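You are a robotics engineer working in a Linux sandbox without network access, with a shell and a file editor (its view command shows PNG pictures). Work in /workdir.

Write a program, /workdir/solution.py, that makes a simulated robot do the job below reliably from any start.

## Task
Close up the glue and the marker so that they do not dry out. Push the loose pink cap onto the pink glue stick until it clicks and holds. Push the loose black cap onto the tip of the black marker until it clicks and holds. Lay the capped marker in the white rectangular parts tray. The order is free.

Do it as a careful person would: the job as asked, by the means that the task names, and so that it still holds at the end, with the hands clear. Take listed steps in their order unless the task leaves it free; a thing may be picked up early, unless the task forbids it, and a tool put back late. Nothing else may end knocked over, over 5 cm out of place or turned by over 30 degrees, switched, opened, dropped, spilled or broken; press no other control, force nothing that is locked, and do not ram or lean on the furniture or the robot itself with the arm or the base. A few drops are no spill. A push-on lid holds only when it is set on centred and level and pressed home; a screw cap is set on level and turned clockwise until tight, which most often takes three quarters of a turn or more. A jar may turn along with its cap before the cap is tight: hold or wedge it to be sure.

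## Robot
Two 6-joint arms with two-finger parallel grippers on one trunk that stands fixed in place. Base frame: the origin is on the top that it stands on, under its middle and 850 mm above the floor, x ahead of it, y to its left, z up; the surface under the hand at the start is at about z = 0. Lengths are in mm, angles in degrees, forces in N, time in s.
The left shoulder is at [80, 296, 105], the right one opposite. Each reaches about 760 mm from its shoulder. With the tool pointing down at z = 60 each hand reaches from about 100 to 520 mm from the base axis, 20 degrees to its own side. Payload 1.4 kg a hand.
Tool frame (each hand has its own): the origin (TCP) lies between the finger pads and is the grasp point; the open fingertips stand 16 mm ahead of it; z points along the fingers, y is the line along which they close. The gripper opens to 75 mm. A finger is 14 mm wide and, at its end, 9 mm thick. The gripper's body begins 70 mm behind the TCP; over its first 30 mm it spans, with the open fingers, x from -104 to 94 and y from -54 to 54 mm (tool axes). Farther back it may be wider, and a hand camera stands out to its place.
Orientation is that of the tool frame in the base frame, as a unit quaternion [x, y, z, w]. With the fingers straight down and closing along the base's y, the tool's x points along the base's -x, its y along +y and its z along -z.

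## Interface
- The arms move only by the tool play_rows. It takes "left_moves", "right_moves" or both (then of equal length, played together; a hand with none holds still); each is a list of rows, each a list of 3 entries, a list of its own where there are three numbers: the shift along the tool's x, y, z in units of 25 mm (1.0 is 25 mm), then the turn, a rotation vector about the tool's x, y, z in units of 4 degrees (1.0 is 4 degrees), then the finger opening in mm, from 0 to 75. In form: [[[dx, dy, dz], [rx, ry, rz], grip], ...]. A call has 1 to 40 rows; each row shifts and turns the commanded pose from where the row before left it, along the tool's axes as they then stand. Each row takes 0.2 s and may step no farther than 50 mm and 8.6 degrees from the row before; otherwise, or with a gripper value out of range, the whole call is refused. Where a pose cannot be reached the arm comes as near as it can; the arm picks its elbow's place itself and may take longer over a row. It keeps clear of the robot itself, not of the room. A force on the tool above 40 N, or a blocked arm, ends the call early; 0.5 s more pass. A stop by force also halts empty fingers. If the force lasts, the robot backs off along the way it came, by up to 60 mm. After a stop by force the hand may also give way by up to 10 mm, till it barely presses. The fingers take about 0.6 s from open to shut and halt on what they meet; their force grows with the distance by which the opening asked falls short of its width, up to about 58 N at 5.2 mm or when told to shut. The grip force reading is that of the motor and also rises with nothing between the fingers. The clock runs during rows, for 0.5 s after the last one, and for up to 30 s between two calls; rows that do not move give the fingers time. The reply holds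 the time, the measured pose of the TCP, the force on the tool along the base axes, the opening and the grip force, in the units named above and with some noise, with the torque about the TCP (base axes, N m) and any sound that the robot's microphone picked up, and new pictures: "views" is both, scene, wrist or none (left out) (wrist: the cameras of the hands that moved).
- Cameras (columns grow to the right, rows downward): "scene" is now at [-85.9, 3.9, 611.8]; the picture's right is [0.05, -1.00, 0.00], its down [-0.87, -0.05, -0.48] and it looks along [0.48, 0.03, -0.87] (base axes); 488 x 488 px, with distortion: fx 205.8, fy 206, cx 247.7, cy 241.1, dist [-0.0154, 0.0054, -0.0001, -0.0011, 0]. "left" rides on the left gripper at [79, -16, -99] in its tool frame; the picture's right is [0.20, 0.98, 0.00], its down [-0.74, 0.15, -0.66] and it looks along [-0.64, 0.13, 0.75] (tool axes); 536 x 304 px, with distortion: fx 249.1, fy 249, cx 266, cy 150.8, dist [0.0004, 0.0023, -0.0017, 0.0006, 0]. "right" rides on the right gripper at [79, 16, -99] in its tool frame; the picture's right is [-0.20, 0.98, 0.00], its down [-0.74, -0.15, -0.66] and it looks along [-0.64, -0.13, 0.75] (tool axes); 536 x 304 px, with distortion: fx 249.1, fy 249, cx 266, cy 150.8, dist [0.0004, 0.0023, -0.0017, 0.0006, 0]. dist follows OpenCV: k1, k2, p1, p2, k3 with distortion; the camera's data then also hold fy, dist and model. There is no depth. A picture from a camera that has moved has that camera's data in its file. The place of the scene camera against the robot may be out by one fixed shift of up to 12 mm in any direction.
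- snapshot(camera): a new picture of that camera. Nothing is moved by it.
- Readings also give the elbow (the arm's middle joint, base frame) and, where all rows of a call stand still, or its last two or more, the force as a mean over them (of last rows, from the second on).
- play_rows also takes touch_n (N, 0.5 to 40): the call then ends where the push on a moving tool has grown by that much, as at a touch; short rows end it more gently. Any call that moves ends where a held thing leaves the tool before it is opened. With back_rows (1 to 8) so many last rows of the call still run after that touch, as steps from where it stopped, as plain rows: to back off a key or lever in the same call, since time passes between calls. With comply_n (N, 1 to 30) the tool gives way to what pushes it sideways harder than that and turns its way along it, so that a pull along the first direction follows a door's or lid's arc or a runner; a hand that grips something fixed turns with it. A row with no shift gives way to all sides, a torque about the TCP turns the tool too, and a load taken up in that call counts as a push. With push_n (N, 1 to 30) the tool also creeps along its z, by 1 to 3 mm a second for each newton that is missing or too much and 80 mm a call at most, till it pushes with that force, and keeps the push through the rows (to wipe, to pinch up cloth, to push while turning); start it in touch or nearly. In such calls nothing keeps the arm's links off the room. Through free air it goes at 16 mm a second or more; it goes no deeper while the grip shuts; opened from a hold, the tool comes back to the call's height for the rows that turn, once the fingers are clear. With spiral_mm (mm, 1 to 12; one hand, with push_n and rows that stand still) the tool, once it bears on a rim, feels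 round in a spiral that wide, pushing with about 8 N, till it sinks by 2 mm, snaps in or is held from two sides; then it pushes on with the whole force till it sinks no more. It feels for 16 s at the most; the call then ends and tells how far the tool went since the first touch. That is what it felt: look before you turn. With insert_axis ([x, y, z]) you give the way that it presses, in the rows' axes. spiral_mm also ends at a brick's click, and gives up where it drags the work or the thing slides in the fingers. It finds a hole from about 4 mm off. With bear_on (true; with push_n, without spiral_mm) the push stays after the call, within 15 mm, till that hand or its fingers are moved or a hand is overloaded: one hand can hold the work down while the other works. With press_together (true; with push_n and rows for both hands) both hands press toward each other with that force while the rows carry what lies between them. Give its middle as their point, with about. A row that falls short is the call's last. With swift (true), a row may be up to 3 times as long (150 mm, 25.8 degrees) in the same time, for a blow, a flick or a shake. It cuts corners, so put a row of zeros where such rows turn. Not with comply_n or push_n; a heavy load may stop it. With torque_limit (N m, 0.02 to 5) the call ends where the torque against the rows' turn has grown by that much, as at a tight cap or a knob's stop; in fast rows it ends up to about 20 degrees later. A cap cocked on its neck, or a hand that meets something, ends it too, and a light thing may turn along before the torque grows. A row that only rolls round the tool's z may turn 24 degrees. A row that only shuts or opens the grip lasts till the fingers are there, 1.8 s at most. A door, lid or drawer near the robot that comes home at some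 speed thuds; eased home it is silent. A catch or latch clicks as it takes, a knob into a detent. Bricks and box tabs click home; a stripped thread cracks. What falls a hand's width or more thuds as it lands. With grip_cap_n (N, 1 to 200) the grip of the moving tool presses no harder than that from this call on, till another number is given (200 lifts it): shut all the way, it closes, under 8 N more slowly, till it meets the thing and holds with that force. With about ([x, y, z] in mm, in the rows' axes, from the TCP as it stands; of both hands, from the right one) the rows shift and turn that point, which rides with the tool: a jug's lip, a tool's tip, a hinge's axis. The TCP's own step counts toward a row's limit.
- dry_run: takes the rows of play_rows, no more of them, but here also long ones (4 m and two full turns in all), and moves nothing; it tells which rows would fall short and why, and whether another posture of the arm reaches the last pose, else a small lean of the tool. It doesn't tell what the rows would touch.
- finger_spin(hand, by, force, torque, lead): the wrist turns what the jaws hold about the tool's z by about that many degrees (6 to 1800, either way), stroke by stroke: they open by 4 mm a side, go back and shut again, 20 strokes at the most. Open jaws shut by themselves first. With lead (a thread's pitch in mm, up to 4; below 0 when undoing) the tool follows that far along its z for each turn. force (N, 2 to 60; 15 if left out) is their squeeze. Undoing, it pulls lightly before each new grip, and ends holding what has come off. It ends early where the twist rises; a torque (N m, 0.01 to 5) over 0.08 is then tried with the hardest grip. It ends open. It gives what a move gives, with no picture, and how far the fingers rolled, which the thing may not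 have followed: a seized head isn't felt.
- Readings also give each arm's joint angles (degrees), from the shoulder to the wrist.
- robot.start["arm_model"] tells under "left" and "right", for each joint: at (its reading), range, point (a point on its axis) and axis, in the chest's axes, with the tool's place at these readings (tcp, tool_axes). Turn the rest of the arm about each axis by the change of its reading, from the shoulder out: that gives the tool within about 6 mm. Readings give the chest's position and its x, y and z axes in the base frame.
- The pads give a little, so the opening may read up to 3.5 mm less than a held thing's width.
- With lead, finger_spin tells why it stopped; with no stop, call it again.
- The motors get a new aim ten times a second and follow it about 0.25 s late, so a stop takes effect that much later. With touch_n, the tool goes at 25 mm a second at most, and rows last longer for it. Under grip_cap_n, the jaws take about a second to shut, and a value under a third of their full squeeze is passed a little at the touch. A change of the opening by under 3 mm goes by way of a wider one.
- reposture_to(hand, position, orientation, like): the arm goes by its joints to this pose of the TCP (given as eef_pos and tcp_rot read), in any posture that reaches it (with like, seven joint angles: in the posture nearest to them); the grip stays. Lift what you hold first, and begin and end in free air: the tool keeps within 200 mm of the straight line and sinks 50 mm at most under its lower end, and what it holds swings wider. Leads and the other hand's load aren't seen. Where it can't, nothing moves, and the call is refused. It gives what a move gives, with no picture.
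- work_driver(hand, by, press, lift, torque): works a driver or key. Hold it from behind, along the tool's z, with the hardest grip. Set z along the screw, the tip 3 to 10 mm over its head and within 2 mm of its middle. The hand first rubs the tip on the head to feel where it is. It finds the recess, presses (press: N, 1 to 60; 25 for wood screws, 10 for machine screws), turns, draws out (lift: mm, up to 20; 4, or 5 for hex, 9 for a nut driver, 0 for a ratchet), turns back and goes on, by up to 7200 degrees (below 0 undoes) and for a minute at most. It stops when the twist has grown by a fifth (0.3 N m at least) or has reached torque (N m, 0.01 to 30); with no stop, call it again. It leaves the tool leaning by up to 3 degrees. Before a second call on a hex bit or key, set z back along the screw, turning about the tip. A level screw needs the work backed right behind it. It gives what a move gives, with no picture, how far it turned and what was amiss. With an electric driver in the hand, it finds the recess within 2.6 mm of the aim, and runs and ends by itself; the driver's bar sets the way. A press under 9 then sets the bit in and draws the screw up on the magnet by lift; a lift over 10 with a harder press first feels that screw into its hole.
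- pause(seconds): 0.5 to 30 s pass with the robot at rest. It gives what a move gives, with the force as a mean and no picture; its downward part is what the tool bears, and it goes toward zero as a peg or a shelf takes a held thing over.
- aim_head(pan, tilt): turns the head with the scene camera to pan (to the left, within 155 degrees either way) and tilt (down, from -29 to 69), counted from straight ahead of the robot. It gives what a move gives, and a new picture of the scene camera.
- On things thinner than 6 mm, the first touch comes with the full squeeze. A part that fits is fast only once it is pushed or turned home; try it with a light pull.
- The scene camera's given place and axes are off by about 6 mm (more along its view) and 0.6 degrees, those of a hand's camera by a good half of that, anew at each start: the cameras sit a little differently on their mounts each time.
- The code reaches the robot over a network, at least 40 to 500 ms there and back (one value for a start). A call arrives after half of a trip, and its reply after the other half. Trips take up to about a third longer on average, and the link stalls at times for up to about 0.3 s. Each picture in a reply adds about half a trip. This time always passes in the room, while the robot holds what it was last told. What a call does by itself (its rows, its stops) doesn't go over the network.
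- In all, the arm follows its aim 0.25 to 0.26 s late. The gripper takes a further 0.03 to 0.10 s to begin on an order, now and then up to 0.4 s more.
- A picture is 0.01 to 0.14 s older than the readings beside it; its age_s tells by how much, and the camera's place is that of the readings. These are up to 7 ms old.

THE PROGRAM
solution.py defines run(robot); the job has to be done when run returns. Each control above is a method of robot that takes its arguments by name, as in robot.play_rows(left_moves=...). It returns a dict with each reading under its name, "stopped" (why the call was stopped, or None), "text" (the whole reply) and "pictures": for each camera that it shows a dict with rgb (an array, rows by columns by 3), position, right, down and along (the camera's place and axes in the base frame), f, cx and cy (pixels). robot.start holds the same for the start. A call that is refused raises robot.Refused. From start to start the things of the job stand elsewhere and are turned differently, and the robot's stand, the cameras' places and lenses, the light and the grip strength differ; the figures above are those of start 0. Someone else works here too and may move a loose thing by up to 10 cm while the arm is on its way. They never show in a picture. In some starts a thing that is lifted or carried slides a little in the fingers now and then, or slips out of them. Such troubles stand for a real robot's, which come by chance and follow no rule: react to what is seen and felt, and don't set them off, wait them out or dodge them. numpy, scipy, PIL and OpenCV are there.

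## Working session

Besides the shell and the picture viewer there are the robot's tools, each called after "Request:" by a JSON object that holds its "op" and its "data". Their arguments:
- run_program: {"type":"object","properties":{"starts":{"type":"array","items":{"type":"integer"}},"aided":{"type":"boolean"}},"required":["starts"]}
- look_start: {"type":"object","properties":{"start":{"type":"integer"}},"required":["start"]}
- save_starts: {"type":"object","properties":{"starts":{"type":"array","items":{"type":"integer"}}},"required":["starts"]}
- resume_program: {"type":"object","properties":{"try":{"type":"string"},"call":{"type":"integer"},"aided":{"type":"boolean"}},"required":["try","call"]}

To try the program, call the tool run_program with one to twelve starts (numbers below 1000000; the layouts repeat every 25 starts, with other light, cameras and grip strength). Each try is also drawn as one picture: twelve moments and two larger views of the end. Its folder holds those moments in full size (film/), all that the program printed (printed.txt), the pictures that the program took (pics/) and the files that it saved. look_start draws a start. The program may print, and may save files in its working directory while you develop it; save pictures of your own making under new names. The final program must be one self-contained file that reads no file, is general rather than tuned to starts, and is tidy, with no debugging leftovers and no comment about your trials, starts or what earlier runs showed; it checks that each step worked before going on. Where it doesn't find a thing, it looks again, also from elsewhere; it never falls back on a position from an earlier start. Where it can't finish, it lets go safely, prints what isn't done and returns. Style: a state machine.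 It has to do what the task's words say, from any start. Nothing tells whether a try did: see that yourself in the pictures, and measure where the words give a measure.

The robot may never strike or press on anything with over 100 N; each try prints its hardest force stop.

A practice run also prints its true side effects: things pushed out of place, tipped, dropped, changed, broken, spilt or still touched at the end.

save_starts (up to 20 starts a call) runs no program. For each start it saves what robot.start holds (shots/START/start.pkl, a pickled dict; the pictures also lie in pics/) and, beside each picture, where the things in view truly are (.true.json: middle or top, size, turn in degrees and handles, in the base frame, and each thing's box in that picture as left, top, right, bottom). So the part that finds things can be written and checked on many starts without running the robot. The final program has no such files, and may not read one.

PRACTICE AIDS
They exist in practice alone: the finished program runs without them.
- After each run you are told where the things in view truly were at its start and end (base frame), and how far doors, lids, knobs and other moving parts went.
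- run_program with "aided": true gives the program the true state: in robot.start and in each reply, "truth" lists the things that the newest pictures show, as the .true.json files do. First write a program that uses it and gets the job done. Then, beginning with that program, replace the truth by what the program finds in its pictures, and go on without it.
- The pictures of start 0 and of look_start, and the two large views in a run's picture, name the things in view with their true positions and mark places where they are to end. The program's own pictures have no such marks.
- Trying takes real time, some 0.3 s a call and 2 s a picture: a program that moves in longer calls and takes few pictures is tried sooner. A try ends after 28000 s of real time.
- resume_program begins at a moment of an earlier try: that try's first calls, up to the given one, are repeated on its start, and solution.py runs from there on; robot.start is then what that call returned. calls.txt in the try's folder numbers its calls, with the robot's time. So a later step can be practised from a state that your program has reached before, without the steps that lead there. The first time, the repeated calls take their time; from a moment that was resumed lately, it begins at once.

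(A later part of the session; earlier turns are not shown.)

```bash
cd /workdir; sed -n 1,560p solution.py
```

```text
"""Cap the glue stick and the marker, and lay the capped marker in the parts tray.

The head camera finds the things. The hand cameras then measure them against the fingers, by
fitting their outlines, and steer each grasp and each cap. Lengths are in mm, angles in degrees.
"""

import collections
import contextlib
import enum
import itertools
import re

import cv2
import numpy as np
from scipy.spatial import cKDTree
from scipy.spatial.transform import Rotation

# ---------------------------------------------------------------- geometry
# Poses are 4 x 4 matrices. Most helpers also take stacks of poses, vectors or angles.

X, Y, Z = np.eye(3)
HANDS = ("left", "right")
OTHER = {"left": "right", "right": "left"}
SIDE = {"left": 1.0, "right": -1.0}


def norm(v):
    return np.linalg.norm(v, axis=-1)


def unit(v):
    return v / (norm(v)[..., None] + 1e-12)


def dot(a, b):
    return (a * b).sum(-1)


def times(numbers, v):
    return np.asarray(numbers, float)[..., None] * v


def across(v, axis):
    """The part of v that is square to a unit axis."""
    return v - times(dot(v, axis), axis)


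def turn(rotvec):
    """Rotation matrix of a rotation vector in degrees."""
    rotvec = np.radians(np.asarray(rotvec, float))
    if rotvec.ndim == 1:
        return cv2.Rodrigues(rotvec)[0]
    return Rotation.from_rotvec(rotvec).as_matrix()


def about(axis, degrees):
    return turn(times(degrees, axis))


def turn_vector(rot):
    return Rotation.from_matrix(rot).as_rotvec(degrees=True)


def angle_between(a, b):
    return np.degrees(np.arctan2(norm(np.cross(a, b)), dot(a, b)))


def turn_between(a, b):
    """The shortest rotation that takes direction a to direction b."""
    return about(unit(np.cross(a, b)), angle_between(a, b))


def heading(degrees):
    return times(np.cos(np.radians(degrees)), X) + times(np.sin(np.radians(degrees)), Y)


def bearing(v):
    return np.degrees(np.arctan2(v[..., 1], v[..., 0]))


def frame(rot, pos):
    pose = np.zeros(np.broadcast_shapes(np.shape(rot)[:-2], np.shape(pos)[:-1]) + (4, 4))
    pose[..., :3, :3], pose[..., :3, 3], pose[..., 3, 3] = rot, pos, 1
    return pose


def offset(shift):
    return frame(np.eye(3), shift)


def axis_frame(axis, pos, toward=(0.1, 0.3, 0.9)):
    """A pose whose z is the given axis and whose x leans to the given side."""
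    x = unit(across(np.asarray(toward, float), axis))
    return frame(np.stack([x, np.cross(axis, x), axis], -1), pos)


def inverse(pose):
    return np.linalg.inv(pose)


def carry(pose, points):
    """One point, or a list of points, moved by each pose."""
    points = np.asarray(points, float)
    moved = points @ np.swapaxes(pose[..., :3, :3], -1, -2)
    return moved + (pose[..., :3, 3] if points.ndim == 1 else pose[..., None, :3, 3])


def pinned(rot, point, place):
    """The pose with this rotation that brings one of its points to a place."""
    return frame(rot, place - rot @ np.asarray(point, float))


def shifted(pose, shift):
    return offset(shift) @ pose


def swung(pose, rot, pivot):
    """The pose turned by rot about a point."""
    return pinned(rot, pivot, pivot) @ pose


def between(a, b, share):
    rot = turn(share * turn_vector(b[:3, :3] @ a[:3, :3].T))
    return frame(rot @ a[:3, :3], a[:3, 3] + share * (b[:3, 3] - a[:3, 3]))


# ---------------------------------------------------------------- the things

# How a surface looks: white, dark, pink, grey, or lighter than what lies beside it.
PLAIN, DARK, PINK, GREY, LIGHT = range(5)


class Shape:
    """A round solid: a stack of (start, end, radius, look) along its own z.

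    A cap's z runs from its mouth to its closed end, a body's from its foot to its tip.
    """

    def __init__(self, name, *sections):
        self.name = name
        self.sections = sections
        self.length = max(s[1] for s in sections)
        self.radius = max(s[2] for s in sections)
        self.barrel = max(s[1] for s in sections if s[2] > self.radius - 1)  # where it narrows

    def outline(self, eye, spacing=2.0):
        """Points, tangents, outward directions and looks of the edges seen from eye."""
        reach, facing = np.hypot(*eye[:2]), np.arctan2(eye[1], eye[0])
        parts = []

        def add(angle, radius, height, out, look):
            angle, height = np.broadcast_arrays(angle, height)
            radial = np.column_stack([np.cos(angle), np.sin(angle), 0 * angle])
            points = radial * radius + np.outer(height, Z)
            if out == 0:
                tangent, outward = np.tile(Z, (len(angle), 1)), radial
            else:
                tangent, outward = np.cross(Z, radial), np.tile(Z * out, (len(angle), 1))
            parts.append((points, tangent, outward, np.full(len(angle), look)))

        for i, (start, end, radius, look) in enumerate(self.sections):
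            half = np.arccos(min(radius / reach, 1.0))
            if end - start > 2.5:
                heights = np.linspace(start + 1, end - 1, max(2, int((end - start) / spacing)))
                for sign in (1, -1):
                    add(facing + sign * half, radius, heights, 0, look)
            for height, out in ((start, -1), (end, 1)):
                beside = self.sections[i + out] if 0 <= i + out < len(self.sections) else None
                arc = np.linspace(-0.85, 0.85, int(4 + 2.6 * radius / spacing))
                if beside is None or beside[2] < radius - 0.6:
                    face_seen = (eye[2] - height) * out > 0
                    if face_seen:
                        add(facing + np.pi + arc * (np.pi - half), radius, height, out, look)
                    if look == PLAIN or not face_seen:
                        add(facing + arc * half, radius, height, out, look)
                elif look != PLAIN and beside[3] != look:
                    add(facing + arc * half, radius, height, out, look)
        return [np.concatenate(column) for column in zip(*parts)]

    def hides(self, eye, points, grow=0.0):
        """Which of the points the solid hides from eye."""
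        ray = eye - points
        a = (ray[:, :2] ** 2).sum(1) + 1e-9
        b = (ray[:, :2] * points[:, :2]).sum(1)
        rise = np.where(np.abs(ray[:, 2]) < 1e-6, 1e-6, ray[:, 2])
        hidden = np.zeros(len(points), bool)
        for start, end, radius, _ in self.sections:
            gap = b * b - a * ((points[:, :2] ** 2).sum(1) - (radius + grow) ** 2)
            root = np.sqrt(np.maximum(gap, 0))
            low, high = np.sort([(start - grow - points[:, 2]) / rise,
                                 (end + grow - points[:, 2]) / rise], axis=0)
            enter = np.maximum(np.maximum((-b - root) / a, low), 0)
            hidden |= (gap > 0) & (enter < np.minimum((-b + root) / a, high))
        return hidden

    def distance(self, points):
        """How far the points are from the solid."""
        radial = np.hypot(points[..., 0], points[..., 1])
        gaps = []
        for start, end, radius, _ in self.sections:
            a, b = radial - radius, np.abs(points[..., 2] - (start + end) / 2) - (end - start) / 2
            gaps.append(np.hypot(a.clip(0), b.clip(0)) + np.maximum(a, b).clip(None, 0))
        return np.min(gaps, axis=0)

    def surface(self):
        """A coarse set of points on the solid."""
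        return np.array([heading(angle) * radius + height * Z
                         for start, end, radius, _ in self.sections
                         for height in np.linspace(start, end, int((end - start) / 12) + 2)
                         for angle in range(0, 360, 60)])


class Tray:
    """A flat open box, with its x along its length and its origin under its middle."""

    name, length = "tray", 12.0
    OUTER, INNER, FLOOR = np.array([75.0, 55.0]), np.array([71.0, 51.0]), 4.0

    def outline(self, eye):
        """The edges of the rim's top, and of the floor where a wall shows its inner face."""
        parts = []
        for way, sign in itertools.product((0, 1), (1, -1)):
            side, along, half = sign * np.eye(3)[way], np.eye(3)[1 - way], self.INNER[way]
            edges = [(half, self.length, -1), (self.OUTER[way], self.length, 1)]
            if eye @ side < half - 20:
                edges.append((half, self.FLOOR, 1))
            steps = np.arange(10 - self.INNER[1 - way], self.INNER[1 - way] - 9, 5)
            parts += [(side * reach + along * step + height * Z, along, side * out, LIGHT)
                      for reach, height, out in edges for step in steps]
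        return [np.array(column) for column in zip(*parts)]

    def hides(self, _eye, points, _grow=0.0):
        return np.zeros(len(points), bool)

    def distance(self, points):
        beyond = np.abs(points) - (*self.OUTER, self.length)
        return norm(beyond.clip(0)) + beyond.max(-1).clip(None, 0)

    def surface(self):
        return self.outline(Z)[0]

    @classmethod
    def spare(cls, thing):
        """The least gap between the walls and a thing that lies in the tray's frame."""
        along = np.abs(thing.axis[..., :2])
        extent = thing.shape.length / 2 * along + thing.shape.radius * along[..., ::-1]
        return (cls.INNER - np.abs(thing.middle[..., :2]) - extent).min(-1)


GLUE = Shape("glue stick", (0, 13.4, 12.7, GREY), (13.4, 64.8, 12.5, PLAIN),
             (64.8, 87.6, 8.9, PLAIN))
GLUE_CAP = Shape("pink cap", (0, 37, 12.35, PINK))
CLOSED_GLUE = Shape("capped glue stick", GLUE.sections[0], (13.4, 66.5, 12.5, PLAIN),
                    (66.5, 103.5, 12.35, PINK))
MARKER = Shape("marker", (0, 30.2, 7.7, PLAIN), (30.2, 50.1, 7.8, DARK), (50.1, 93, 7.7, PLAIN),
               (93, 108.2, 4.1, PLAIN), (108.2, 116.8, 1.8, DARK))
MARKER_CAP = Shape("black cap", (0, 35, 7.6, DARK))
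CLOSED_MARKER = Shape("capped marker", *MARKER.sections[:3], (93, 128, 7.6, DARK))
TRAY = Tray()


# ---------------------------------------------------------------- cameras

# Edges of a finger as (x, distance out from its pad, z) in the tool frame.
FINGER = np.array([[5.42, 0.56, 16.85], [5.42, 2.96, 16.85], [5.97, 7.57, -11.17],
                   [6.66, 22.0, -47.2], [-7.66, 0.56, 18.46], [-59.2, 0.56, -55.0],
                   [7.0, 0.56, -65.0], [7.0, 25.0, -65.0], [-59.2, 12.0, -65.0],
                   [-7.66, 2.96, 18.46]])
FINGER_EDGES = ((0, 1, 0.5, 0.5, 1), (1, 2, 0.15, 0.9, 10), (2, 3, 0.08, 0.85, 14),
                (4, 0, 0.3, 0.7, 2), (5, 4, 0.45, 0.93, 14))

# For each look, the values of its layer of a picture that are surely not, and well may be, on it.
INSIDE = {PLAIN: (0.22, 0.42), DARK: (0.75, 0.5), GREY: (0.75, 0.5), PINK: (0.16, -0.05),
          LIGHT: (-0.35, -0.6)}


def finger_corners(opening, side):
    corners = FINGER.copy()
    corners[:, 1] = side * (opening / 2 + corners[:, 1])
    return corners


class View:
    """A picture with its lens. A hand's camera stands at tool @ mount."""

    def __init__(self, picture, hand=None, tool=None, mount=None, opening=None):
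        self.rgb = np.asarray(picture["rgb"], np.float32)
        self.size = np.array(self.rgb.shape[1::-1])
        self.focus = np.array([picture["f"], picture.get("fy", picture["f"])], float)
        self.centre = np.array([picture["cx"], picture["cy"]], float)
        self.dist = np.array(picture.get("dist", np.zeros(5)), float)
        u, _, vt = np.linalg.svd(np.column_stack([picture[k] for k in ("right", "down", "along")]))
        self.pose = frame(u @ vt, picture["position"])
        self.hand, self.tool, self.opening = hand, tool, opening
        if hand:
            self.mount = inverse(tool) @ self.pose if mount is None else mount
            self.pose = tool @ self.mount
        self.table = self._table_colour()
        self.even = self.rgb / self.table
        grey = self.even.mean(2)
        self.layers = {PLAIN: grey, DARK: grey, GREY: grey, LIGHT: -grey,
                       PINK: self.even[..., 1] - 0.7 * self.even[..., 0]}

    def _table_colour(self):
        """The commonest light, nearly grey colour."""
        pixels = self.rgb[::4, ::4].reshape(-1, 3)
        pixels = pixels[np.ptp(pixels, axis=1) < 0.3 * pixels.max(1)]
        level = pixels.mean(1)
        return np.median(pixels[level > 0.7 * np.percentile(level, 90)], axis=0) + 1.0

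    def project(self, points, pose=None):
        pose = self.pose if pose is None else pose
        seen = (np.asarray(points, float) - pose[:3, 3]) @ pose[:3, :3]
        x, y = np.moveaxis(seen[..., :2] / np.maximum(seen[..., 2:], 5.0), -1, 0).clip(-3, 3)
        k1, k2, p1, p2, k3 = self.dist
        r2 = x * x + y * y
        swell = 1 + r2 * (k1 + r2 * (k2 + r2 * k3))
        bent = np.stack([x * swell + 2 * p1 * x * y + p2 * (r2 + 2 * x * x),
                         y * swell + p1 * (r2 + 2 * y * y) + 2 * p2 * x * y], -1)
        return bent * self.focus + self.centre

    def inside(self, pixels, margin=3):
        return ((pixels > margin) & (pixels < self.size - 1 - margin)).all(-1)

    def normals(self, points, tangents, outward, pose=None):
        """Pixels of edge points, and the edge's outward normals in the picture."""
        pixels = self.project(points, pose)
        along = unit(self.project(points + 0.1 * tangents, pose) - pixels)
        normal = np.column_stack([along[:, 1], -along[:, 0]])
        out = self.project(points + 0.1 * outward, pose) - pixels
        return pixels, normal * np.where((normal * out).sum(1) < 0, -1, 1)[:, None]

    def covered(self, points, radius):
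        """Mask of the pixels that balls round the points cover."""
        mask = np.zeros(self.rgb.shape[:2], np.uint8)
        for (u, v), depth in zip(self.project(points), carry(inverse(self.pose), points)[:, 2]):
            if depth > 20:
                cv2.circle(mask, (int(u), int(v)), int(self.focus[0] * radius / depth + 1), 1, -1)
        return mask > 0


def sample(image, pixels):
    """Bilinear values of an image at an array of pixels."""
    flat = np.asarray(pixels, np.float32).reshape(-1, 2)
    padded = np.resize(flat, (len(flat) // 1024 + 1, 1024, 2))
    values = cv2.remap(image, padded, None, cv2.INTER_LINEAR, borderMode=cv2.BORDER_REPLICATE)
    return values.reshape((-1,) + image.shape[2:])[:len(flat)].reshape(
        pixels.shape[:-1] + image.shape[2:])


def find_edges(view, pixels, normals, looks, reach):
    """Offsets along the normals to the best edge within reach, and its contrast."""
    steps = np.arange(-reach - 3, reach + 3.01, 0.25)
    sideways = np.column_stack([normals[:, 1], -normals[:, 0]])
    line = pixels[:, None] + normals[:, None] * steps[:, None]
    profile = np.zeros(line.shape[:2])
    for look in np.unique(looks):
        for slide in (-1.0, 0.0, 1.0):
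            which = looks == look
            profile[which] += sample(view.layers[look],
                                     line[which] + slide * sideways[which, None]) / 3
    rise, steps = profile[:, 8:] - profile[:, :-8], steps[4:-4]
    strength = np.where((looks == PLAIN)[:, None], np.abs(rise), rise)
    peaks = np.zeros(strength.shape, bool)
    peaks[:, 1:-1] = (strength[:, 1:-1] >= strength[:, 2:]) & (strength[:, 1:-1] > strength[:, :-2])
    merit = np.sqrt(np.clip(strength, 0, 0.4)) * np.exp(-0.5 * (steps / reach) ** 2)
    best = np.argmax(merit * (peaks & (np.abs(steps) <= reach)), axis=1)
    rows = np.arange(len(best))
    contrast = strength[rows, best] * (best > 0)
    rise = rise * np.sign(rise[rows, best])[:, None]
    weight = np.clip(rise - 0.7 * contrast[:, None], 0, None)
    weight *= np.abs(steps - steps[best][:, None]) <= 1.5
    return (weight * steps).sum(1) / (weight.sum(1) + 1e-9), contrast


def match_outline(view, pixels, normals, looks, reach, swing=0.0, zoom=0.0):
    """The outline shifted (px), turned (degrees) and zoomed to where the picture bears it out.

    Also returns about how many of its points lie on an edge there, with their colour inside.
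    """
    pad, maps = 2 * reach + 3, {}
    for look in np.unique(looks):
        layer = view.layers[look]
        smooth = np.subtract(*(cv2.GaussianBlur(layer, (0, 0), blur) for blur in (1.2, 4)))
        images = [cv2.Sobel(smooth, cv2.CV_32F, dx, 1 - dx) / 8 for dx in (1, 0)]
        wrong, right = INSIDE[look]
        images.append(((layer - wrong) / (right - wrong)).clip(0, 1))
        maps[look] = [np.pad(image, pad) for image in images]
    middle = pixels.mean(0)
    span = np.linalg.norm(pixels - middle, axis=1).max()
    shifts = np.arange(-reach, reach + 1)
    nearness = 1 - 0.1 * (shifts[:, None] ** 2 + shifts ** 2) / reach ** 2

    def spread(limit, step):
        count = int(limit / step + 0.5)
        return np.arange(-count, count + 1) * step

    def window(image, pixel):
        u, v = np.round(pixel).astype(int) + pad - reach
        return image[v:v + len(shifts), u:u + len(shifts)]

    best = (pixels, 0.0)
    for angle, growth in itertools.product(spread(swing, np.degrees(2.5 / span)),
                                           spread(zoom, max(0.025, 2.5 / span))):
        rot = turn(Z * angle)[:2, :2]
        moved = (pixels - middle) @ rot.T * (1 + growth) + middle
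        near = view.inside(moved, -reach)
        score = np.zeros((len(shifts),) * 2, np.float32)
        for pixel, normal, look in zip(moved[near], normals[near] @ rot.T, looks[near]):
            (nx, ny), (gx, gy) = normal.tolist(), (window(m, pixel) for m in maps[look][:2])
            step = gx * nx + gy * ny
            clean = ((np.abs(step) if look == PLAIN else step) - np.abs(gx * ny - gy * nx)).clip(0)
            score += (clean / (clean + (0.012 if look in (PLAIN, LIGHT) else 0.025))
                      * window(maps[look][2], pixel - 1.5 * normal))
        score *= nearness
        row, column = np.unravel_index(score.argmax(), score.shape)
        if score.max() > best[1]:
            best = (moved + [shifts[column], shifts[row]], score.max())
    return best


def refine(misfit, x, sigma, weights, tolerance, expected=0.0):
    """Robust Gauss-Newton steps on misfit(x), with x drawn to what is expected by its sigma."""
    for _ in range(3):
        residual = misfit(x)
        slope = np.array([misfit(x + 1e-3 * e) - residual for e in np.eye(len(x))]).T / 1e-3
        w = weights / (1 + (residual / tolerance) ** 2)
        x = x - np.linalg.solve(slope.T @ (slope * w[:, None]) + np.diag(sigma ** -2.0),
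                                slope.T @ (w * residual) + (x - expected) / sigma ** 2)
    return x


def calibrate_mount(views):
    """Where a hand's camera sits on its tool, from the outline of its own fingers.

    Returns the mount and the share of the outline that was found.
    """
    outlines = []
    for view in views:
        parts = []
        for side in (1, -1):
            corners = finger_corners(view.opening, side)
            for a, b, first, last, count in FINGER_EDGES:
                if a >= 4 and side * view.mount[1, 3] > 0 and view.opening < 45:
                    continue
                edge = corners[b] - corners[a]
                out = Z if a == 0 else side * Y * (1 if a < 4 else -1)
                parts.append((corners[a] + np.linspace(first, last, count)[:, None] * edge,
                              np.tile(unit(edge), (count, 1)), np.tile(out, (count, 1))))
        outlines.append([np.concatenate(column) for column in zip(*parts)])

    def mount(x):
        return frame(turn(x[3:]) @ views[0].mount[:3, :3], views[0].mount[:3, 3] + x[:3])

    x, sigma = np.zeros(6), np.array([3.0, 3.0, 3.0, 0.3, 0.3, 0.3])
    for reach in (None, 6, 3, 2, 2):
        found = []
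        for view, (points, tangents, outward) in zip(views, outlines):
            pixels, normals = view.normals(points, tangents, outward, mount(x))
            looks = np.full(len(points), DARK)
            if reach is None:
                edges, good = match_outline(view, pixels, normals, looks, 22)[0], looks > 0
            else:
                shift, contrast = find_edges(view, pixels, normals, looks, reach)
                edges, good = pixels + normals * shift[:, None], contrast > 0.12
            found.append((view, points, edges, normals, good))

        def misfit(x):
            return np.concatenate([((view.project(points, mount(x)) - edges) * normals).sum(1)
                                   for view, points, edges, normals, _ in found])

        good = np.concatenate([f[4] for f in found])
        x = refine(misfit, x, sigma, good * (0.2 if reach is None else 10.0), (reach or 20) / 4)
    return mount(x), np.mean(good & (np.abs(misfit(x)) < 0.7))


# ---------------------------------------------------------------- fitting things to pictures

ARM_DOUBT = np.array([10.0, 10.0, 7.0, 2.5, 2.5, 2.5])
ON_TABLE = np.array([5.0, 5.0, 0.3, 0.3, 0.3, 10.0])
IN_HAND = np.array([3.0, 0.6, 3.0, 1.0, 6.0, 1.0])


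def erred(tool, error):
    """The true pose of a tool that is off its reading by a shift and a turn."""
    return frame(turn(error[3:]) @ tool[:3, :3], tool[:3, 3] + error[:3])


class Thing:
    """A shape with its pose: in the tool frame of the hand that holds it, or in the base frame."""

    def __init__(self, shape, pose, hand=None):
        self.shape, self.pose, self.hand = shape, pose, hand

    @property
    def axis(self):
        return self.pose[..., :3, 2]

    @property
    def upright(self):
        return np.all(np.abs(self.axis[..., 2]) > 0.7)

    def point(self, height):
        return self.pose[..., :3, 3] + times(height, self.axis)

    @property
    def middle(self):
        return self.point(self.shape.length / 2)

    def matches(self, other):
        return (self.shape is other.shape and self.upright == other.upright
                and norm(self.middle - other.middle) < 25)

    def surface(self):
        return carry(self.pose, self.shape.surface())

    def distance(self, points):
        return self.shape.distance(carry(inverse(self.pose), points))

    def flipped(self):
        return Thing(self.shape, axis_frame(-self.axis, self.point(self.shape.length)), self.hand)

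    def corrected(self, x):
        pivot = np.zeros(3) if self.hand else self.middle
        return Thing(self.shape, shifted(swung(self.pose, turn(x[3:]), pivot), x[:3]), self.hand)


def lying(shape, middle, yaw, incline=0.0):
    axis = about(Z, yaw) @ about(-Y, incline) @ X
    return Thing(shape, axis_frame(axis, middle - shape.length / 2 * axis, Z))


class Fit:
    """Poses of things and of the hands that see them, fitted together to the edges in the views.

    doubt is how far (mm) the things may lie from where they are expected, and errors how far
    each hand was last found from its reading. late is a pair of hand and index of a thing: that
    camera seeks that thing only near where the rest puts it. Afterwards tools are the true tool
    poses, things the corrected things, placed the same in the base frame, and support[hand, i]
    the share of thing i's visible outline that this hand's view bears out.
    """

    def __init__(self, views, things, doubt, errors, others=(), late=None):
        self.views, self.given, self.others = views, things, others
        self.sigma = np.concatenate([ARM_DOUBT] * len(views)
                                    + [IN_HAND if t.hand else ON_TABLE for t in things])
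        x = np.concatenate([errors[view.hand] for view in views] + [np.zeros(6)] * len(things))
        pairs = list(itertools.product(range(len(views)), range(len(things))))
        pairs.sort(key=lambda pair: (things[pair[1]].hand != views[pair[0]].hand,
                                     -things[pair[1]].shape.length))
        self.found, start = {}, x
        for rough, (v, t) in itertools.product((doubt, 12, 5) if doubt > 12 else (doubt,), pairs):
            if rough > 12 and (views[v].hand, t) == late:
                continue
            own = things[t].hand == views[v].hand
            self._gather(x, v, t, doubt=min(rough, 10) if own else rough)
            for tolerance in (rough + 3, 3):
                x = refine(self._misfit, x, self.sigma, 0.1 * self._weights(), tolerance, start)
        for near in (4, 2.5, 1.5, 1.5):
            for v, t in pairs:
```

```bash
cd /workdir; sed -n 561,1120p solution.py
```

```text
                self._gather(x, v, t, near=near)
            x = refine(self._misfit, x, self.sigma, 3.0 * self._weights(), near / 3)
        self.errors = {view.hand: x[6 * v:6 * v + 6] for v, view in enumerate(views)}
        self.tools, self.things, self.placed = self._unpack(x)
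        self.support, self.count, self.poor = {}, {}, set()
        for (v, t), (points, edges, normals, weights) in self.found.items():
            pixels = views[v].project(carry(self.placed[t].pose, points), self._eye(self.tools, v))
            good = (np.abs(((pixels - edges) * normals).sum(1)) < 1.1) & (weights > 0.2)
            self.support[views[v].hand, t] = good.sum() / max(len(good), 1)
            self.count[views[v].hand, t] = int(good.sum())
            wanted = 0.85 if things[t].shape is TRAY and doubt > 10 else 0.66
            if len(good) > 20 and good.mean() < wanted:
                self.poor.add((views[v].hand, t))

    def sees(self, hand, i):
        return self.support[hand, i] > 0.52 and self.count[hand, i] >= 12

    def merit(self):
        return sum(self.count[pair] * support + 25 * self.sees(*pair)
                   for pair, support in self.support.items())

    def hollowness(self, height):
        """How much lighter than its middle a cap's end is all round; None if it is not seen."""
        view, cap, eye = self.views[0], self.placed[0], self._eye(self.tools, 0)
        tone = view.even[..., 0] - (cap.shape is GLUE_CAP) * view.even[..., 1]

        def ring(radius, slide=0.0):
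            return carry(cap.pose, radius * heading(np.arange(0, 360, 10.0)) + (height + slide) * Z)

        def contrast(slide):
            rim, core = (sample(tone, view.project(ring(radius, slide), eye))
                         for radius in (cap.shape.radius - 1.3, cap.shape.radius / 3))
            return np.percentile(rim, 15) / max(np.median(core), 0.01)

        edge = ring(cap.shape.radius + 1)
        hidden = self._hidden(self.tools, self.placed, 0, 0, edge)
        if hidden.any() or not view.inside(view.project(edge, eye)).all():
            return None
        return max(map(contrast, np.arange(-4, 4.1, 0.5)))

    def _hidden(self, tools, placed, v, t, points):
        """Which points of thing t the fingers or other things hide in view v."""
        eye, hidden = self._eye(tools, v)[:3, 3], np.zeros(len(points), bool)
        for other in placed[:t] + placed[t + 1:] + list(self.others):
            back = inverse(other.pose)
            hidden |= other.shape.hides(carry(back, eye), carry(back, points), -0.3)
        for holder in self.views:
            back = inverse(tools[holder.hand])
            hidden |= fingers_hide(holder.opening, carry(back, eye), carry(back, points))
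        return hidden

    def _unpack(self, x):
        blocks = x.reshape(-1, 6)
        tools = {view.hand: erred(view.tool, block) for view, block in zip(self.views, blocks)}
        things = [t.corrected(b) for t, b in zip(self.given, blocks[len(self.views):])]
        placed = [Thing(t.shape, tools[t.hand] @ t.pose) if t.hand else t for t in things]
        return tools, things, placed

    def _eye(self, tools, v):
        return tools[self.views[v].hand] @ self.views[v].mount

    def _gather(self, x, v, t, near=0.0, doubt=0.0):
        """Pair the visible outline of thing t with places in view v, as a whole or edge by edge."""
        tools, _, placed = self._unpack(x)
        view, eye, pose = self.views[v], self._eye(tools, v), placed[t].pose
        local_eye = carry(inverse(pose), eye[:3, 3])
        points, tangents, outward, looks = placed[t].shape.outline(local_eye)
        world = carry(pose, points)
        pixels, normals = view.normals(world, tangents @ pose[:3, :3].T,
                                       outward @ pose[:3, :3].T, eye)
        hidden = placed[t].shape.hides(local_eye, points, -0.2)
        hidden |= self._hidden(tools, placed, v, t, world)
        share = doubt / np.median(norm(world - eye[:3, 3]))
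        reach = int(min(3 + share * view.focus[0], 80))
        keep = ~hidden & view.inside(pixels, 6 - reach)
        points, pixels, normals, looks = points[keep], pixels[keep], normals[keep], looks[keep]
        if len(points) < 4:
            self.found[v, t] = (points, pixels, normals, np.zeros(len(points)))
        elif doubt:
            swing = 2 + doubt / (8 if placed[t].upright or placed[t].hand else 2)
            edges, score = match_outline(view, pixels, normals, looks, reach, swing,
                                         min(0.7 * share, 0.2))
            seen = view.inside(edges)
            self.found[v, t] = (points, edges, normals, 1.0 * seen * (score > 3 + seen.sum() / 8))
        else:
            shift, contrast = find_edges(view, pixels, normals, looks, near)
            floor = np.where(np.isin(looks, (PLAIN, LIGHT)), 0.05, 0.12)
            self.found[v, t] = (points, pixels + normals * shift[:, None], normals,
                                np.clip(contrast, 0, None) ** 2 / (contrast ** 2 + floor ** 2))

    def _weights(self):
        return np.concatenate([found[3] for found in self.found.values()])

    def _misfit(self, x):
        tools, _, placed = self._unpack(x)
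        return np.concatenate([
            ((self.views[v].project(carry(placed[t].pose, points), self._eye(tools, v)) - edges)
             * normals).sum(1) for (v, t), (points, edges, normals, _) in self.found.items()])


def find_load(view, load):
    """Where a thing is that has slid in the fingers of the hand whose view this is."""
    fits = [Fit([view], [load.corrected(np.r_[0, 0, 0, pivot * Y])], 10, {view.hand: np.zeros(6)})
            for pivot in range(-48, 49, 12)]
    return max(fits, key=Fit.merit).things[0]


def find_posture(view, shape, place):
    """How a thing stands or lies that is near a place on the table."""
    postures = [Thing(shape, offset(place))]
    postures += [lying(shape, place + shape.radius * Z, yaw) for yaw in range(0, 180, 30)]
    return max((Fit([view], [posture], 40, {view.hand: np.zeros(6)}) for posture in postures),
               key=Fit.merit).things[0]


def best_fit(views, things, doubt, errors, others):
    """A Fit or, where that is poor, the best of several from other starts."""
    fit = Fit(views, things, doubt, errors, others)
    things = list(things)
    for view, (i, thing) in itertools.product(views, enumerate(things)):
        if thing.hand == view.hand and (view.hand, i) in fit.poor:
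            things[i] = find_load(view, thing)
    wide = max(doubt, 20)
    starts = [(0 * X, wide, pair) for pair in sorted(fit.poor, reverse=True) if len(views) > 1]
    starts += [(0 * X, wide, None)]
    if len(views) == 1:
        starts += [(0 * X, 2 * doubt, None)] * (doubt > 20)
        starts += [(10 * way, wide, None) for way in (X, -X, Y, -Y)]
    for nudge, doubt, late in starts:
        if fit.poor:
            nudged = {hand: error + np.r_[nudge, 0, 0, 0] for hand, error in errors.items()}
            fit = max(fit, Fit(views, things, doubt, nudged, others, late), key=Fit.merit)
    return fit


def fingers_hide(opening, eye, points, grow=1.0):
    """Which of the points the fingers hide from eye; all in the tool frame."""
    share = np.linspace(0, 1, 60) ** 1.5
    x, y, z = np.moveaxis(points[:, None] + share[:, None] * (eye - points)[:, None], -1, 0)
    out = np.abs(y) - opening / 2
    finger = ((z < 18 + grow) & (z > -65) & (x < 7 + grow) & (x > -8 - grow + 0.7 * (z - 18))
              & (out > 0.5 - grow) & (out < np.interp(z, (-50, -11, 18), (25, 7.6, 3)) + grow))
    body = (z <= -58) & (z > -170) & (x < 10) & (x > -100) & (np.abs(y) < 56)
    return (finger | body).any(1)


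# ---------------------------------------------------------------- finding things on the table

CELL = 3.0
GROUND = np.stack(np.meshgrid(np.arange(-60, 700, CELL), np.arange(-480, 540, CELL), [8.0],
                              indexing="ij"), -1)[:, :, 0]
COLOUR = {PLAIN: (1.0,) * 3, GREY: (0.62,) * 3, DARK: (0.2,) * 3, PINK: (1.22, 0.47, 0.6)}


def unlike(seen, expected):
    """From 0 to 1, how much two colours differ; both are relative to the table's."""
    red, green, blue = np.moveaxis(seen - expected, -1, 0)
    return np.minimum(np.sqrt(((red + green + blue) / 1.2) ** 2 + ((red - green) / 0.7) ** 2
                              + ((blue - green) / 0.28) ** 2), 1.0)


class Sight:
    """A picture of the table, searched for things. hidden marks the pixels that show the robot."""

    def __init__(self, view, hidden):
        self.view, self.eye, self.hidden = view, view.pose[:3, 3], hidden.astype(np.float32)
        pixels = view.project(GROUND)
        self.open = self.shows(pixels)
        plan = sample(view.even, pixels)
        table = self.open & (plan.mean(2) > 0.6) & (np.ptp(plan, axis=2) < 0.2)
        weight = table[..., None].astype(np.float32)
        self.level = ((cv2.blur(plan * weight, (61, 61)) + 0.02)
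                      / (cv2.blur(weight, (61, 61))[..., None] + 0.02))
        self.plan = plan / self.level

    def shows(self, pixels):
        return self.view.inside(pixels) & (sample(self.hidden, pixels) < 0.5)

    def find(self, shape):
        """Likely poses of a shape as (merit, thing), the best first; a merit of 1 is perfect."""
        if shape is TRAY:
            return self._find_tray()
        start, end, _, look = max((s for s in shape.sections if s[3] != PLAIN),
                                  key=lambda s: (s[3] == PINK, s[1] - s[0]))
        key = (start + end) / 2
        found = []
        for cell in self._blobs(look):
            for upright in (True, False):
                height = key if upright else shape.radius
                ray = GROUND[cell] - self.eye
                place = self.eye + ray * (height - self.eye[2]) / ray[2]
                best = np.zeros(3)
                for shifts, yaws in (((-4, 0, 4), range(0, 360, 8)), (range(-4, 5, 2), (-3, 0, 3))):
                    yaws = [0] if upright else yaws
                    trials = best + list(itertools.product(shifts, shifts, yaws))
                    axes = np.tile(Z, (len(trials), 1)) if upright else heading(trials[:, 2])
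                    feet = place + trials * (1, 1, 0) - key * axes
                    merit = self._merit(shape, feet, axes, self.level[cell])
                    i = merit.argmax()
                    best = trials[i]
                found.append((merit[i], Thing(shape, axis_frame(axes[i], feet[i]))))
        return sorted(found, key=lambda entry: -entry[0])

    def _blobs(self, look):
        """Cells at the middle of small dark or pink patches."""
        red, green, blue = np.moveaxis(self.plan, -1, 0)
        if look == PINK:
            mark = np.minimum(red - green, 4 * (blue - green)).clip(0, 1)
        else:
            mark = (1 - self.plan.max(2)).clip(0, 1)
        near = cv2.GaussianBlur(mark, (0, 0), 1.8)
        far = cv2.GaussianBlur(mark, (0, 0), 7)
        peak = (near - far) * self.open * (far < 0.4)
        cells = np.argwhere((peak >= cv2.dilate(peak, np.ones((5, 5)))) & (peak > 0.1))
        return sorted(map(tuple, cells), key=lambda cell: far[cell] - peak[cell])[:30]

    def _merit(self, shape, feet, axes, level):
        """How well the colours on and round the shape fit, for each foot and axis."""
        ray = unit(self.eye - feet - shape.length / 2 * axes)
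        front = unit(across(ray, axes))
        side = np.cross(axes, front)
        on, expected, leeway, weights, beside = [], [], [], [], []
        for start, end, radius, look in shape.sections:
            count = int((end - start) / 8) + 1
            angles = (-45, 0, 45) if radius > 5 else (0,)
            if radius > 8.5 and look != PINK:  # it stands out from the table by its shaded flanks
                angles = (-60, -30, 0, 30, 60)
            for height in start + (np.arange(count) + 0.5) * (end - start) / count:
                centre = feet + height * axes
                beside += [centre + sign * (radius + 6) * side for sign in (1, -1)]
                for angle in np.radians(angles):
                    normal = front * np.cos(angle) + side * np.sin(angle)
                    shade = np.interp(normal[:, 2], (-1, 0, 0.6, 1), (0.3, 0.65, 0.8, 1.1))
                    on.append(centre + radius * normal)
                    expected.append(times(shade, np.array(COLOUR[look])))
                    leeway.append(1.4 if look == PINK else 1.0)
                    weights.append(count ** -0.5)
        onward, facing = unit(across(axes, ray)), np.abs(dot(axes, ray))
        for height, sign, section in ((0, -1, 0), (shape.length, 1, -1)):
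            reach = sign * (6 + facing * shape.sections[section][2])
            beyond = feet + height * axes + times(reach, onward)
            beside += [beyond - 4 * side, beyond + 4 * side]
        on, beside = (sample(self.view.even, self.view.project(p)) / level for p in (on, beside))
        expected, leeway, weights = np.array(expected), np.array(leeway)[:, None], np.array(weights)
        expected = times((on.sum(-1) / expected.sum(-1)).clip(1 / leeway, leeway), expected)
        gain = weights @ (unlike(on, 1.0) - unlike(on, expected))
        return gain / (weights @ unlike(expected, 1.0)) - (unlike(beside, 0.97) ** 2).mean(0)

    def _find_tray(self):
        """The tray shows as a thin dark rectangle round a light floor."""
        grey = self.plan.mean(2)
        lines = cv2.morphologyEx(grey, cv2.MORPH_BLACKHAT, np.ones((5, 5))).clip(0, 0.12) / 0.12
        lines *= self.open
        floor = np.interp(grey, (0.8, 1.0), (0, 1)) * (np.ptp(self.plan, axis=2) < 0.2)
        cells = (np.indices((67, 67, 1)).transpose(1, 2, 3, 0)[:, :, 0] - (33, 33, 0)) * CELL
        rim, found = (Tray.OUTER + Tray.INNER) / 2, []
        for yaw in range(0, 180, 3):
            local = (cells @ about(Z, yaw))[..., :2]
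            walls = [np.exp(-0.5 * ((sign * local[..., way] - rim[way]) / 2.5) ** 2)
                     * (np.abs(local[..., 1 - way]) < rim[1 - way])
                     for way in (0, 1) for sign in (1, -1)]
            inside = 1.0 * (np.abs(local) < rim - 8).all(-1)
            merit = np.mean([np.sqrt(cv2.filter2D(lines, -1, wall / wall.sum()).clip(0))
                             for wall in walls], axis=0) ** 1.5
            merit *= cv2.filter2D(floor, -1, inside / inside.sum())
            cell = np.unravel_index(merit.argmax(), merit.shape)
            found.append((merit[cell], Thing(TRAY, frame(about(Z, yaw), GROUND[cell] * (1, 1, 0)))))
        return sorted(found, key=lambda entry: -entry[0])


# ---------------------------------------------------------------- arms

DOWN = np.diag([-1.0, 1.0, -1.0])
LINK, ELBOW = 55.0, 100.0  # radius of the arm round its spine, and of its elbow's housing
STIFFNESS = np.array([300.0, 300.0, 300.0, 22.0, 12.0, 12.0])  # of the joints, N m per radian


def attitude(yaw, pitch=0.0, lean=0.0):
    """Fingers down, camera at the back as seen along yaw; pitch tips the fingers forward."""
    return about(Z, yaw) @ about(-Y, pitch) @ about(X, lean) @ DOWN


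def spin(axis, radians):
    return Rotation.from_rotvec(np.outer(radians, axis))


def angle_about(axis, a, b):
    return np.arctan2(np.cross(a, b) @ axis, dot(a, b) - (a @ axis) * (b @ axis))


class Chain:
    """Kinematics of one arm: a base joint, three parallel joints, a tilt and a roll."""

    def __init__(self, model, chest):
        used = [i for i, (low, high) in enumerate(model["range"]) if high > low]
        self.zero = np.array(model["at"], float)[used]
        self.range = np.array(model["range"], float)[used]
        self.points = np.array(model["point"], float)[used] + chest
        self.axes = unit(np.array(model["axis"], float)[used])
        u, _, vt = np.linalg.svd(np.array(model["tool_axes"], float).T)
        self.home = frame(u @ vt, np.array(model["tcp"]) + chest)
        self.base = self.points[0] * (1, 1, 0)
        self.crossing = self.points[4] - across(self.points[4] - self.points[5], self.axes[5])

    def _moves(self, angles):
        """How each link has moved from where the model shows it."""
        moves = [np.eye(4)]
        for point, axis, angle in zip(self.points, self.axes, np.transpose(angles - self.zero)):
            moves.append(moves[-1] @ pinned(about(axis, angle), point, point))
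        return moves[1:]

    def pose(self, angles):
        return self._moves(angles)[-1] @ self.home

    def spine(self, angles):
        """Points along the middle of the base, the upper arm, the forearm and the wrist."""
        _, shoulder, elbow, wrist, tilt, _ = map(carry, self._moves(angles), self.points)
        centres = [a + share * (b - a) for a, b in ((shoulder, elbow), (elbow, wrist))
                   for share in (0.25, 0.5, 0.75, 1.0)]
        return np.stack([0 * shoulder + self.base + 50 * Z, shoulder] + centres + [tilt], -2)

    def outreach(self, angles):
        """How far the wrist is out from the zone over the base where the arm loses its way."""
        moves = self._moves(angles)
        outward = moves[0][..., :3, :3] @ unit(across(self.crossing - self.base, Z))
        return dot(carry(moves[4], self.crossing) - self.base, outward) - 35

    def braced(self, pose, point, force):
        """The command under which the soft joints stay at pose and push with a force (N).

        The force and the point where it acts are given in the tool frame.
        """
        angles = self.solve(pose)[0][0]
        place, push = carry(pose, point), pose[:3, :3] @ force
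        torques = [np.cross(move[:3, :3] @ axis, (place - carry(move, at)) / 1000) @ push
                   for move, axis, at in zip(self._moves(angles), self.axes, self.points)]
        strained = angles + np.degrees(torques / STIFFNESS)
        return pose @ inverse(self.pose(angles)) @ self.pose(strained)

    def solve(self, poses):
        """Joint angles for each pose, and the degrees left to the nearest joint limit."""
        move = np.reshape(poses, (-1, 4, 4)) @ inverse(self.home)
        base, shoulder, elbow, wrist, _, _ = self.points
        up, side, _, _, tilt_axis, roll_axis = self.axes
        goal = carry(move, self.crossing)
        swing = angle_about(up, self.crossing - base, goal - base)
        goal = spin(up, -swing).apply(goal - base) + base
        rest = spin(up, -swing) * Rotation.from_matrix(move[:, :3, :3])
        pointing = rest.apply(roll_axis)
        sense = np.sign(np.cross(tilt_axis, roll_axis) @ side)
        tilt = sense * (np.arcsin((pointing @ side).clip(-1, 1)) - np.arcsin(roll_axis @ side))
        pitch = angle_about(side, spin(tilt_axis, tilt).apply(roll_axis), pointing)
        roll = angle_about(roll_axis, side,
                           (spin(tilt_axis, -tilt) * spin(side, -pitch) * rest).apply(side))
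        span = goal - spin(side, pitch).apply(self.crossing - wrist) - shoulder
        upper, fore = elbow - shoulder, wrist - elbow
        cosine = (dot(span, span) - upper @ upper - fore @ fore) / (2 * norm(upper) * norm(fore))
        bent = angle_about(side, upper, fore)
        bend = np.sign(bent) * np.arccos(cosine.clip(-1, 1)) - bent
        lift = angle_about(side, upper + spin(side, bend).apply(fore), span)
        angles = self.zero + np.degrees([swing, lift, bend, pitch - lift - bend, tilt, roll]).T
        middle = self.range.mean(1)
        angles = (angles - middle + 180) % 360 - 180 + middle
        room = np.minimum(angles - self.range[:, 0], self.range[:, 1] - angles).min(1)
        straight = np.degrees(np.arccos(cosine.clip(-1, 1))) - 60 * (cosine - 1).clip(0)
        return angles, np.min([room, straight - 15, self.outreach(angles) / 3], axis=0)


def hand_points(hand, opening):
    """Points on the outside of a hand, in its tool frame."""
    points = []
    for z in (17, 10, 2, -8, -20, -34, -48, -62):
        far = np.interp(z, (-62, -45, -20, 17), (-100, -60, -34, -8))
        thick = np.interp(z, (-50, -11, 17), (25, 9, 5))
        for x in np.linspace(7, far, int((7 - far) / 16) + 2):
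            out = opening / 2 + thick * (1 if z > -12 else max(0.4, 1 + x / 100))
            points += [(x, s * y, z) for s in (1, -1) for y in (opening / 2, out)]
    points += itertools.product(np.linspace(-104, 12, 7), np.linspace(-54, 54, 7), [-66])
    points += itertools.product(np.linspace(-104, 12, 4), np.linspace(-54, 54, 4), [-95])
    for x, y, z in itertools.product((62, 79, 96), (-18, 0, 18), (-84, -118)):
        points.append((x, y - 16 * SIDE[hand], z))
    points += itertools.product((0, 20, 40), [-16 * SIDE[hand]], (-104, -122))
    for angle, z in itertools.product(range(0, 360, 45), (-125, -160, -195)):
        points.append(heading(angle) * 36 + (-44, 0, z))
    return np.array(points, float)


HELD_BACK = 6.0  # the shortfall that shows the tool to have met something


class Setback(Exception):
    """A step did not work out."""


class Blocked(Setback):
    """A hand has no free way to where it is wanted, and has not moved."""


def line(start, goal, step=40.0, sweep=7.0):
    """Poses in even steps along the straight way from start to goal."""
    count = max(norm(goal[:3, 3] - start[:3, 3]) / step,
                norm(turn_vector(goal[:3, :3] @ start[:3, :3].T)) / sweep)
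    count = int(count) + 1
    return [between(start, goal, (i + 1) / count) for i in range(count)]


class Rig:
    """The robot's arms and cameras, with what was last asked of them and last read."""

    def __init__(self, robot):
        self.robot, self.reply = robot, robot.start
        chest = np.array(robot.start["chest position"], float)
        self.chains = {hand: Chain(robot.start["arm_model"][hand], chest) for hand in HANDS}
        self.command = {hand: self.tool(hand) for hand in HANDS}
        self.grip = {hand: min(self.opening(hand), 75.0) for hand in HANDS}
        self.mounts = dict.fromkeys(HANDS)
        self.errors = {hand: np.zeros(6) for hand in HANDS}
        self.clicked = False

    def tool(self, hand):
        return frame(Rotation.from_quat(self.reply[hand + "_tcp_rot"]).as_matrix(),
                     self.reply[hand + "_eef_pos"])

    def true_tool(self, hand):
        return erred(self.tool(hand), self.errors[hand])

    def opening(self, hand):
        return float(self.reply[hand + "_opening"])

    def _listen(self, reply):
        for sound in re.findall("snap|click|pop", reply.get("heard", "")):
            self.clicked = sound != "pop"
        return reply

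    def view(self, camera):
        picture = self._listen(self.robot.snapshot(camera=camera))["pictures"][camera]
        if camera not in HANDS:
            return View(picture)
        return View(picture, camera, self.tool(camera), self.mounts[camera], self.opening(camera))

    def play(self, paths):
        """Lead each hand through its poses; a hand with fewer waits at its last."""
        count = max(len(path) for path in paths.values())
        for first in range(0, count, 40):
            self.reply = self.robot.play_rows(**{
                hand + "_moves": [self._row(hand, path[min(i, len(path) - 1)])
                                  for i in range(first, min(first + 40, count))]
                for hand, path in paths.items()})
            self._listen(self.reply)
            if self.reply["stopped"] or "out of reach" in self.reply["text"]:
                self.command.update({hand: self.tool(hand) for hand in paths})
                raise Setback(f"a move ended early ({self.reply['stopped'] or 'out of reach'})")

    def _row(self, hand, pose):
        step = inverse(self.command[hand]) @ pose
        self.command[hand] = pose
        return [(step[:3, 3] / 25).tolist(), (turn_vector(step[:3, :3]) / 4).tolist(),
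                float(self.grip[hand])]

    def move(self, hand, *poses, step=35.0):
        legs = zip((self.command[hand], *poses), poses)
        self.play({hand: [pose for start, goal in legs for pose in line(start, goal, step)]})

    def set_grip(self, hand, opening):
        self.grip[hand] = opening
        self.play({hand: [self.command[hand]]})

    def aimed(self, hand, goal):
        """The command that brings the true tool to goal."""
        return self.command[hand] @ inverse(self.true_tool(hand)) @ goal

    def steer(self, hand, goal, within=1.0, step=12.0):
        """Bring the true tool to goal, making up for what the soft joints fall short.

        Where something holds the tool back, it is left there without pushing. Returns how far
        it fell short.
        """
        plain = self.aimed(hand, goal)
        for attempt in range(3):
            self.move(hand, self.aimed(hand, goal), step=step)
            miss = goal[:3, 3] - self.true_tool(hand)[:3, 3]
            if norm(miss) < within or (attempt and norm(miss) > HELD_BACK):
                break
        if norm(miss) > within + 1.2:
            self.move(hand, shifted(plain, -miss))
        return norm(miss)

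    def lower(self, hand, depth):
        """Sink the tool in short steps by depth, or till the table holds it back or bears it."""
        heights, forces = [self.tool(hand)[2, 3]], [self.reply[hand + "_wrist_force"][2]]
        for _ in range(depth // 2):
            self.move(hand, shifted(self.command[hand], -2 * Z))
            heights.append(self.tool(hand)[2, 3])
            forces.append(self.reply[hand + "_wrist_force"][2])
            held_back = len(heights) > 2 and heights[-3] - heights[-1] < 1.3
            if held_back or forces[-1] > min(forces) + 12:
                self.move(hand, shifted(self.command[hand], 2 * Z))
                return


# ---------------------------------------------------------------- free space
# A margin of 1 is ample room; at 0 there is none.

AMPLE_ANGLE, AMPLE_GAP = 14.0, 25.0  # to a joint's limit, to an obstacle
VOXELS = np.stack(np.meshgrid(np.arange(100, 621, 8.0), np.arange(-520, 521, 8.0),
                              np.arange(4, 160, 10.0), indexing="ij"), -1)
# Points on the robot's pole and on the plates that its arms stand on.
STAND = np.array([(-5 - 0.21 * z, 0, z) + np.interp(z, (60, 140), (56, 26)) * heading(angle)
                  for z in range(0, 520, 12) for angle in range(0, 360, 20)]
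                 + [(x, side * y, 8) for x in range(20, 91, 14) for y in range(200, 401, 14)
                    for side in SIDE.values()])
SPHERE = np.array([np.sqrt(1 - z * z) * heading(137.5 * i) + z * Z
                   for i, z in enumerate(np.linspace(-0.98, 0.98, 60))])


class Clutter:
    """Where other things may stand: as high as their outlines in the head's pictures allow.

    Red parts lie flat and the green pallet is low; what is blue or dark may be tall.
    """

    def __init__(self):
        self.marked = np.zeros(VOXELS.shape[:3], bool)

    def update(self, sight, things):
        red, green, blue = np.moveaxis(sight.view.even, -1, 0)
        dark = sight.view.even.max(2) < 0.3
        tall = np.select([red > 1.6 * green + 0.1, green > 1.4 * blue + 0.1,
                          dark | (blue > 1.4 * red + 0.1)], [8.0, 58.0, 160.0]).astype(np.float32)
        for thing in things:
            tall[sight.view.covered(thing.surface(), 8)] = 0
        tall = cv2.morphologyEx(tall * (1 - sight.hidden), cv2.MORPH_CLOSE, np.ones((21, 21)))
        pixels = sight.view.project(VOXELS)
        seen = sight.shows(pixels)
        self.marked[seen] = (sample(tall, pixels) > VOXELS[..., 2])[seen]
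        for thing in things:
            self.marked[thing.distance(VOXELS[:, :, 0]) < 28] = False

    def points(self):
        return VOXELS[np.logical_and.accumulate(self.marked, axis=2)]


def nearest(tree, points, limit=50):
    """For each set of points, the least distance to those of a tree, up to a limit."""
    return tree.query(points, distance_upper_bound=limit)[0].min(-1).clip(None, limit)


def narrowed(margin, judge):
    """The margins, lowered by a costlier judge of those that still leave room."""
    live = np.flatnonzero(margin > 0)
    if len(live):
        margin[live] = np.minimum(margin[live], judge(live))
    return margin


class Space:
    """The room that one arm has. points ride on its tool; those marked low may near the table.

    failures are the tool poses at which a step went wrong before.
    """
```

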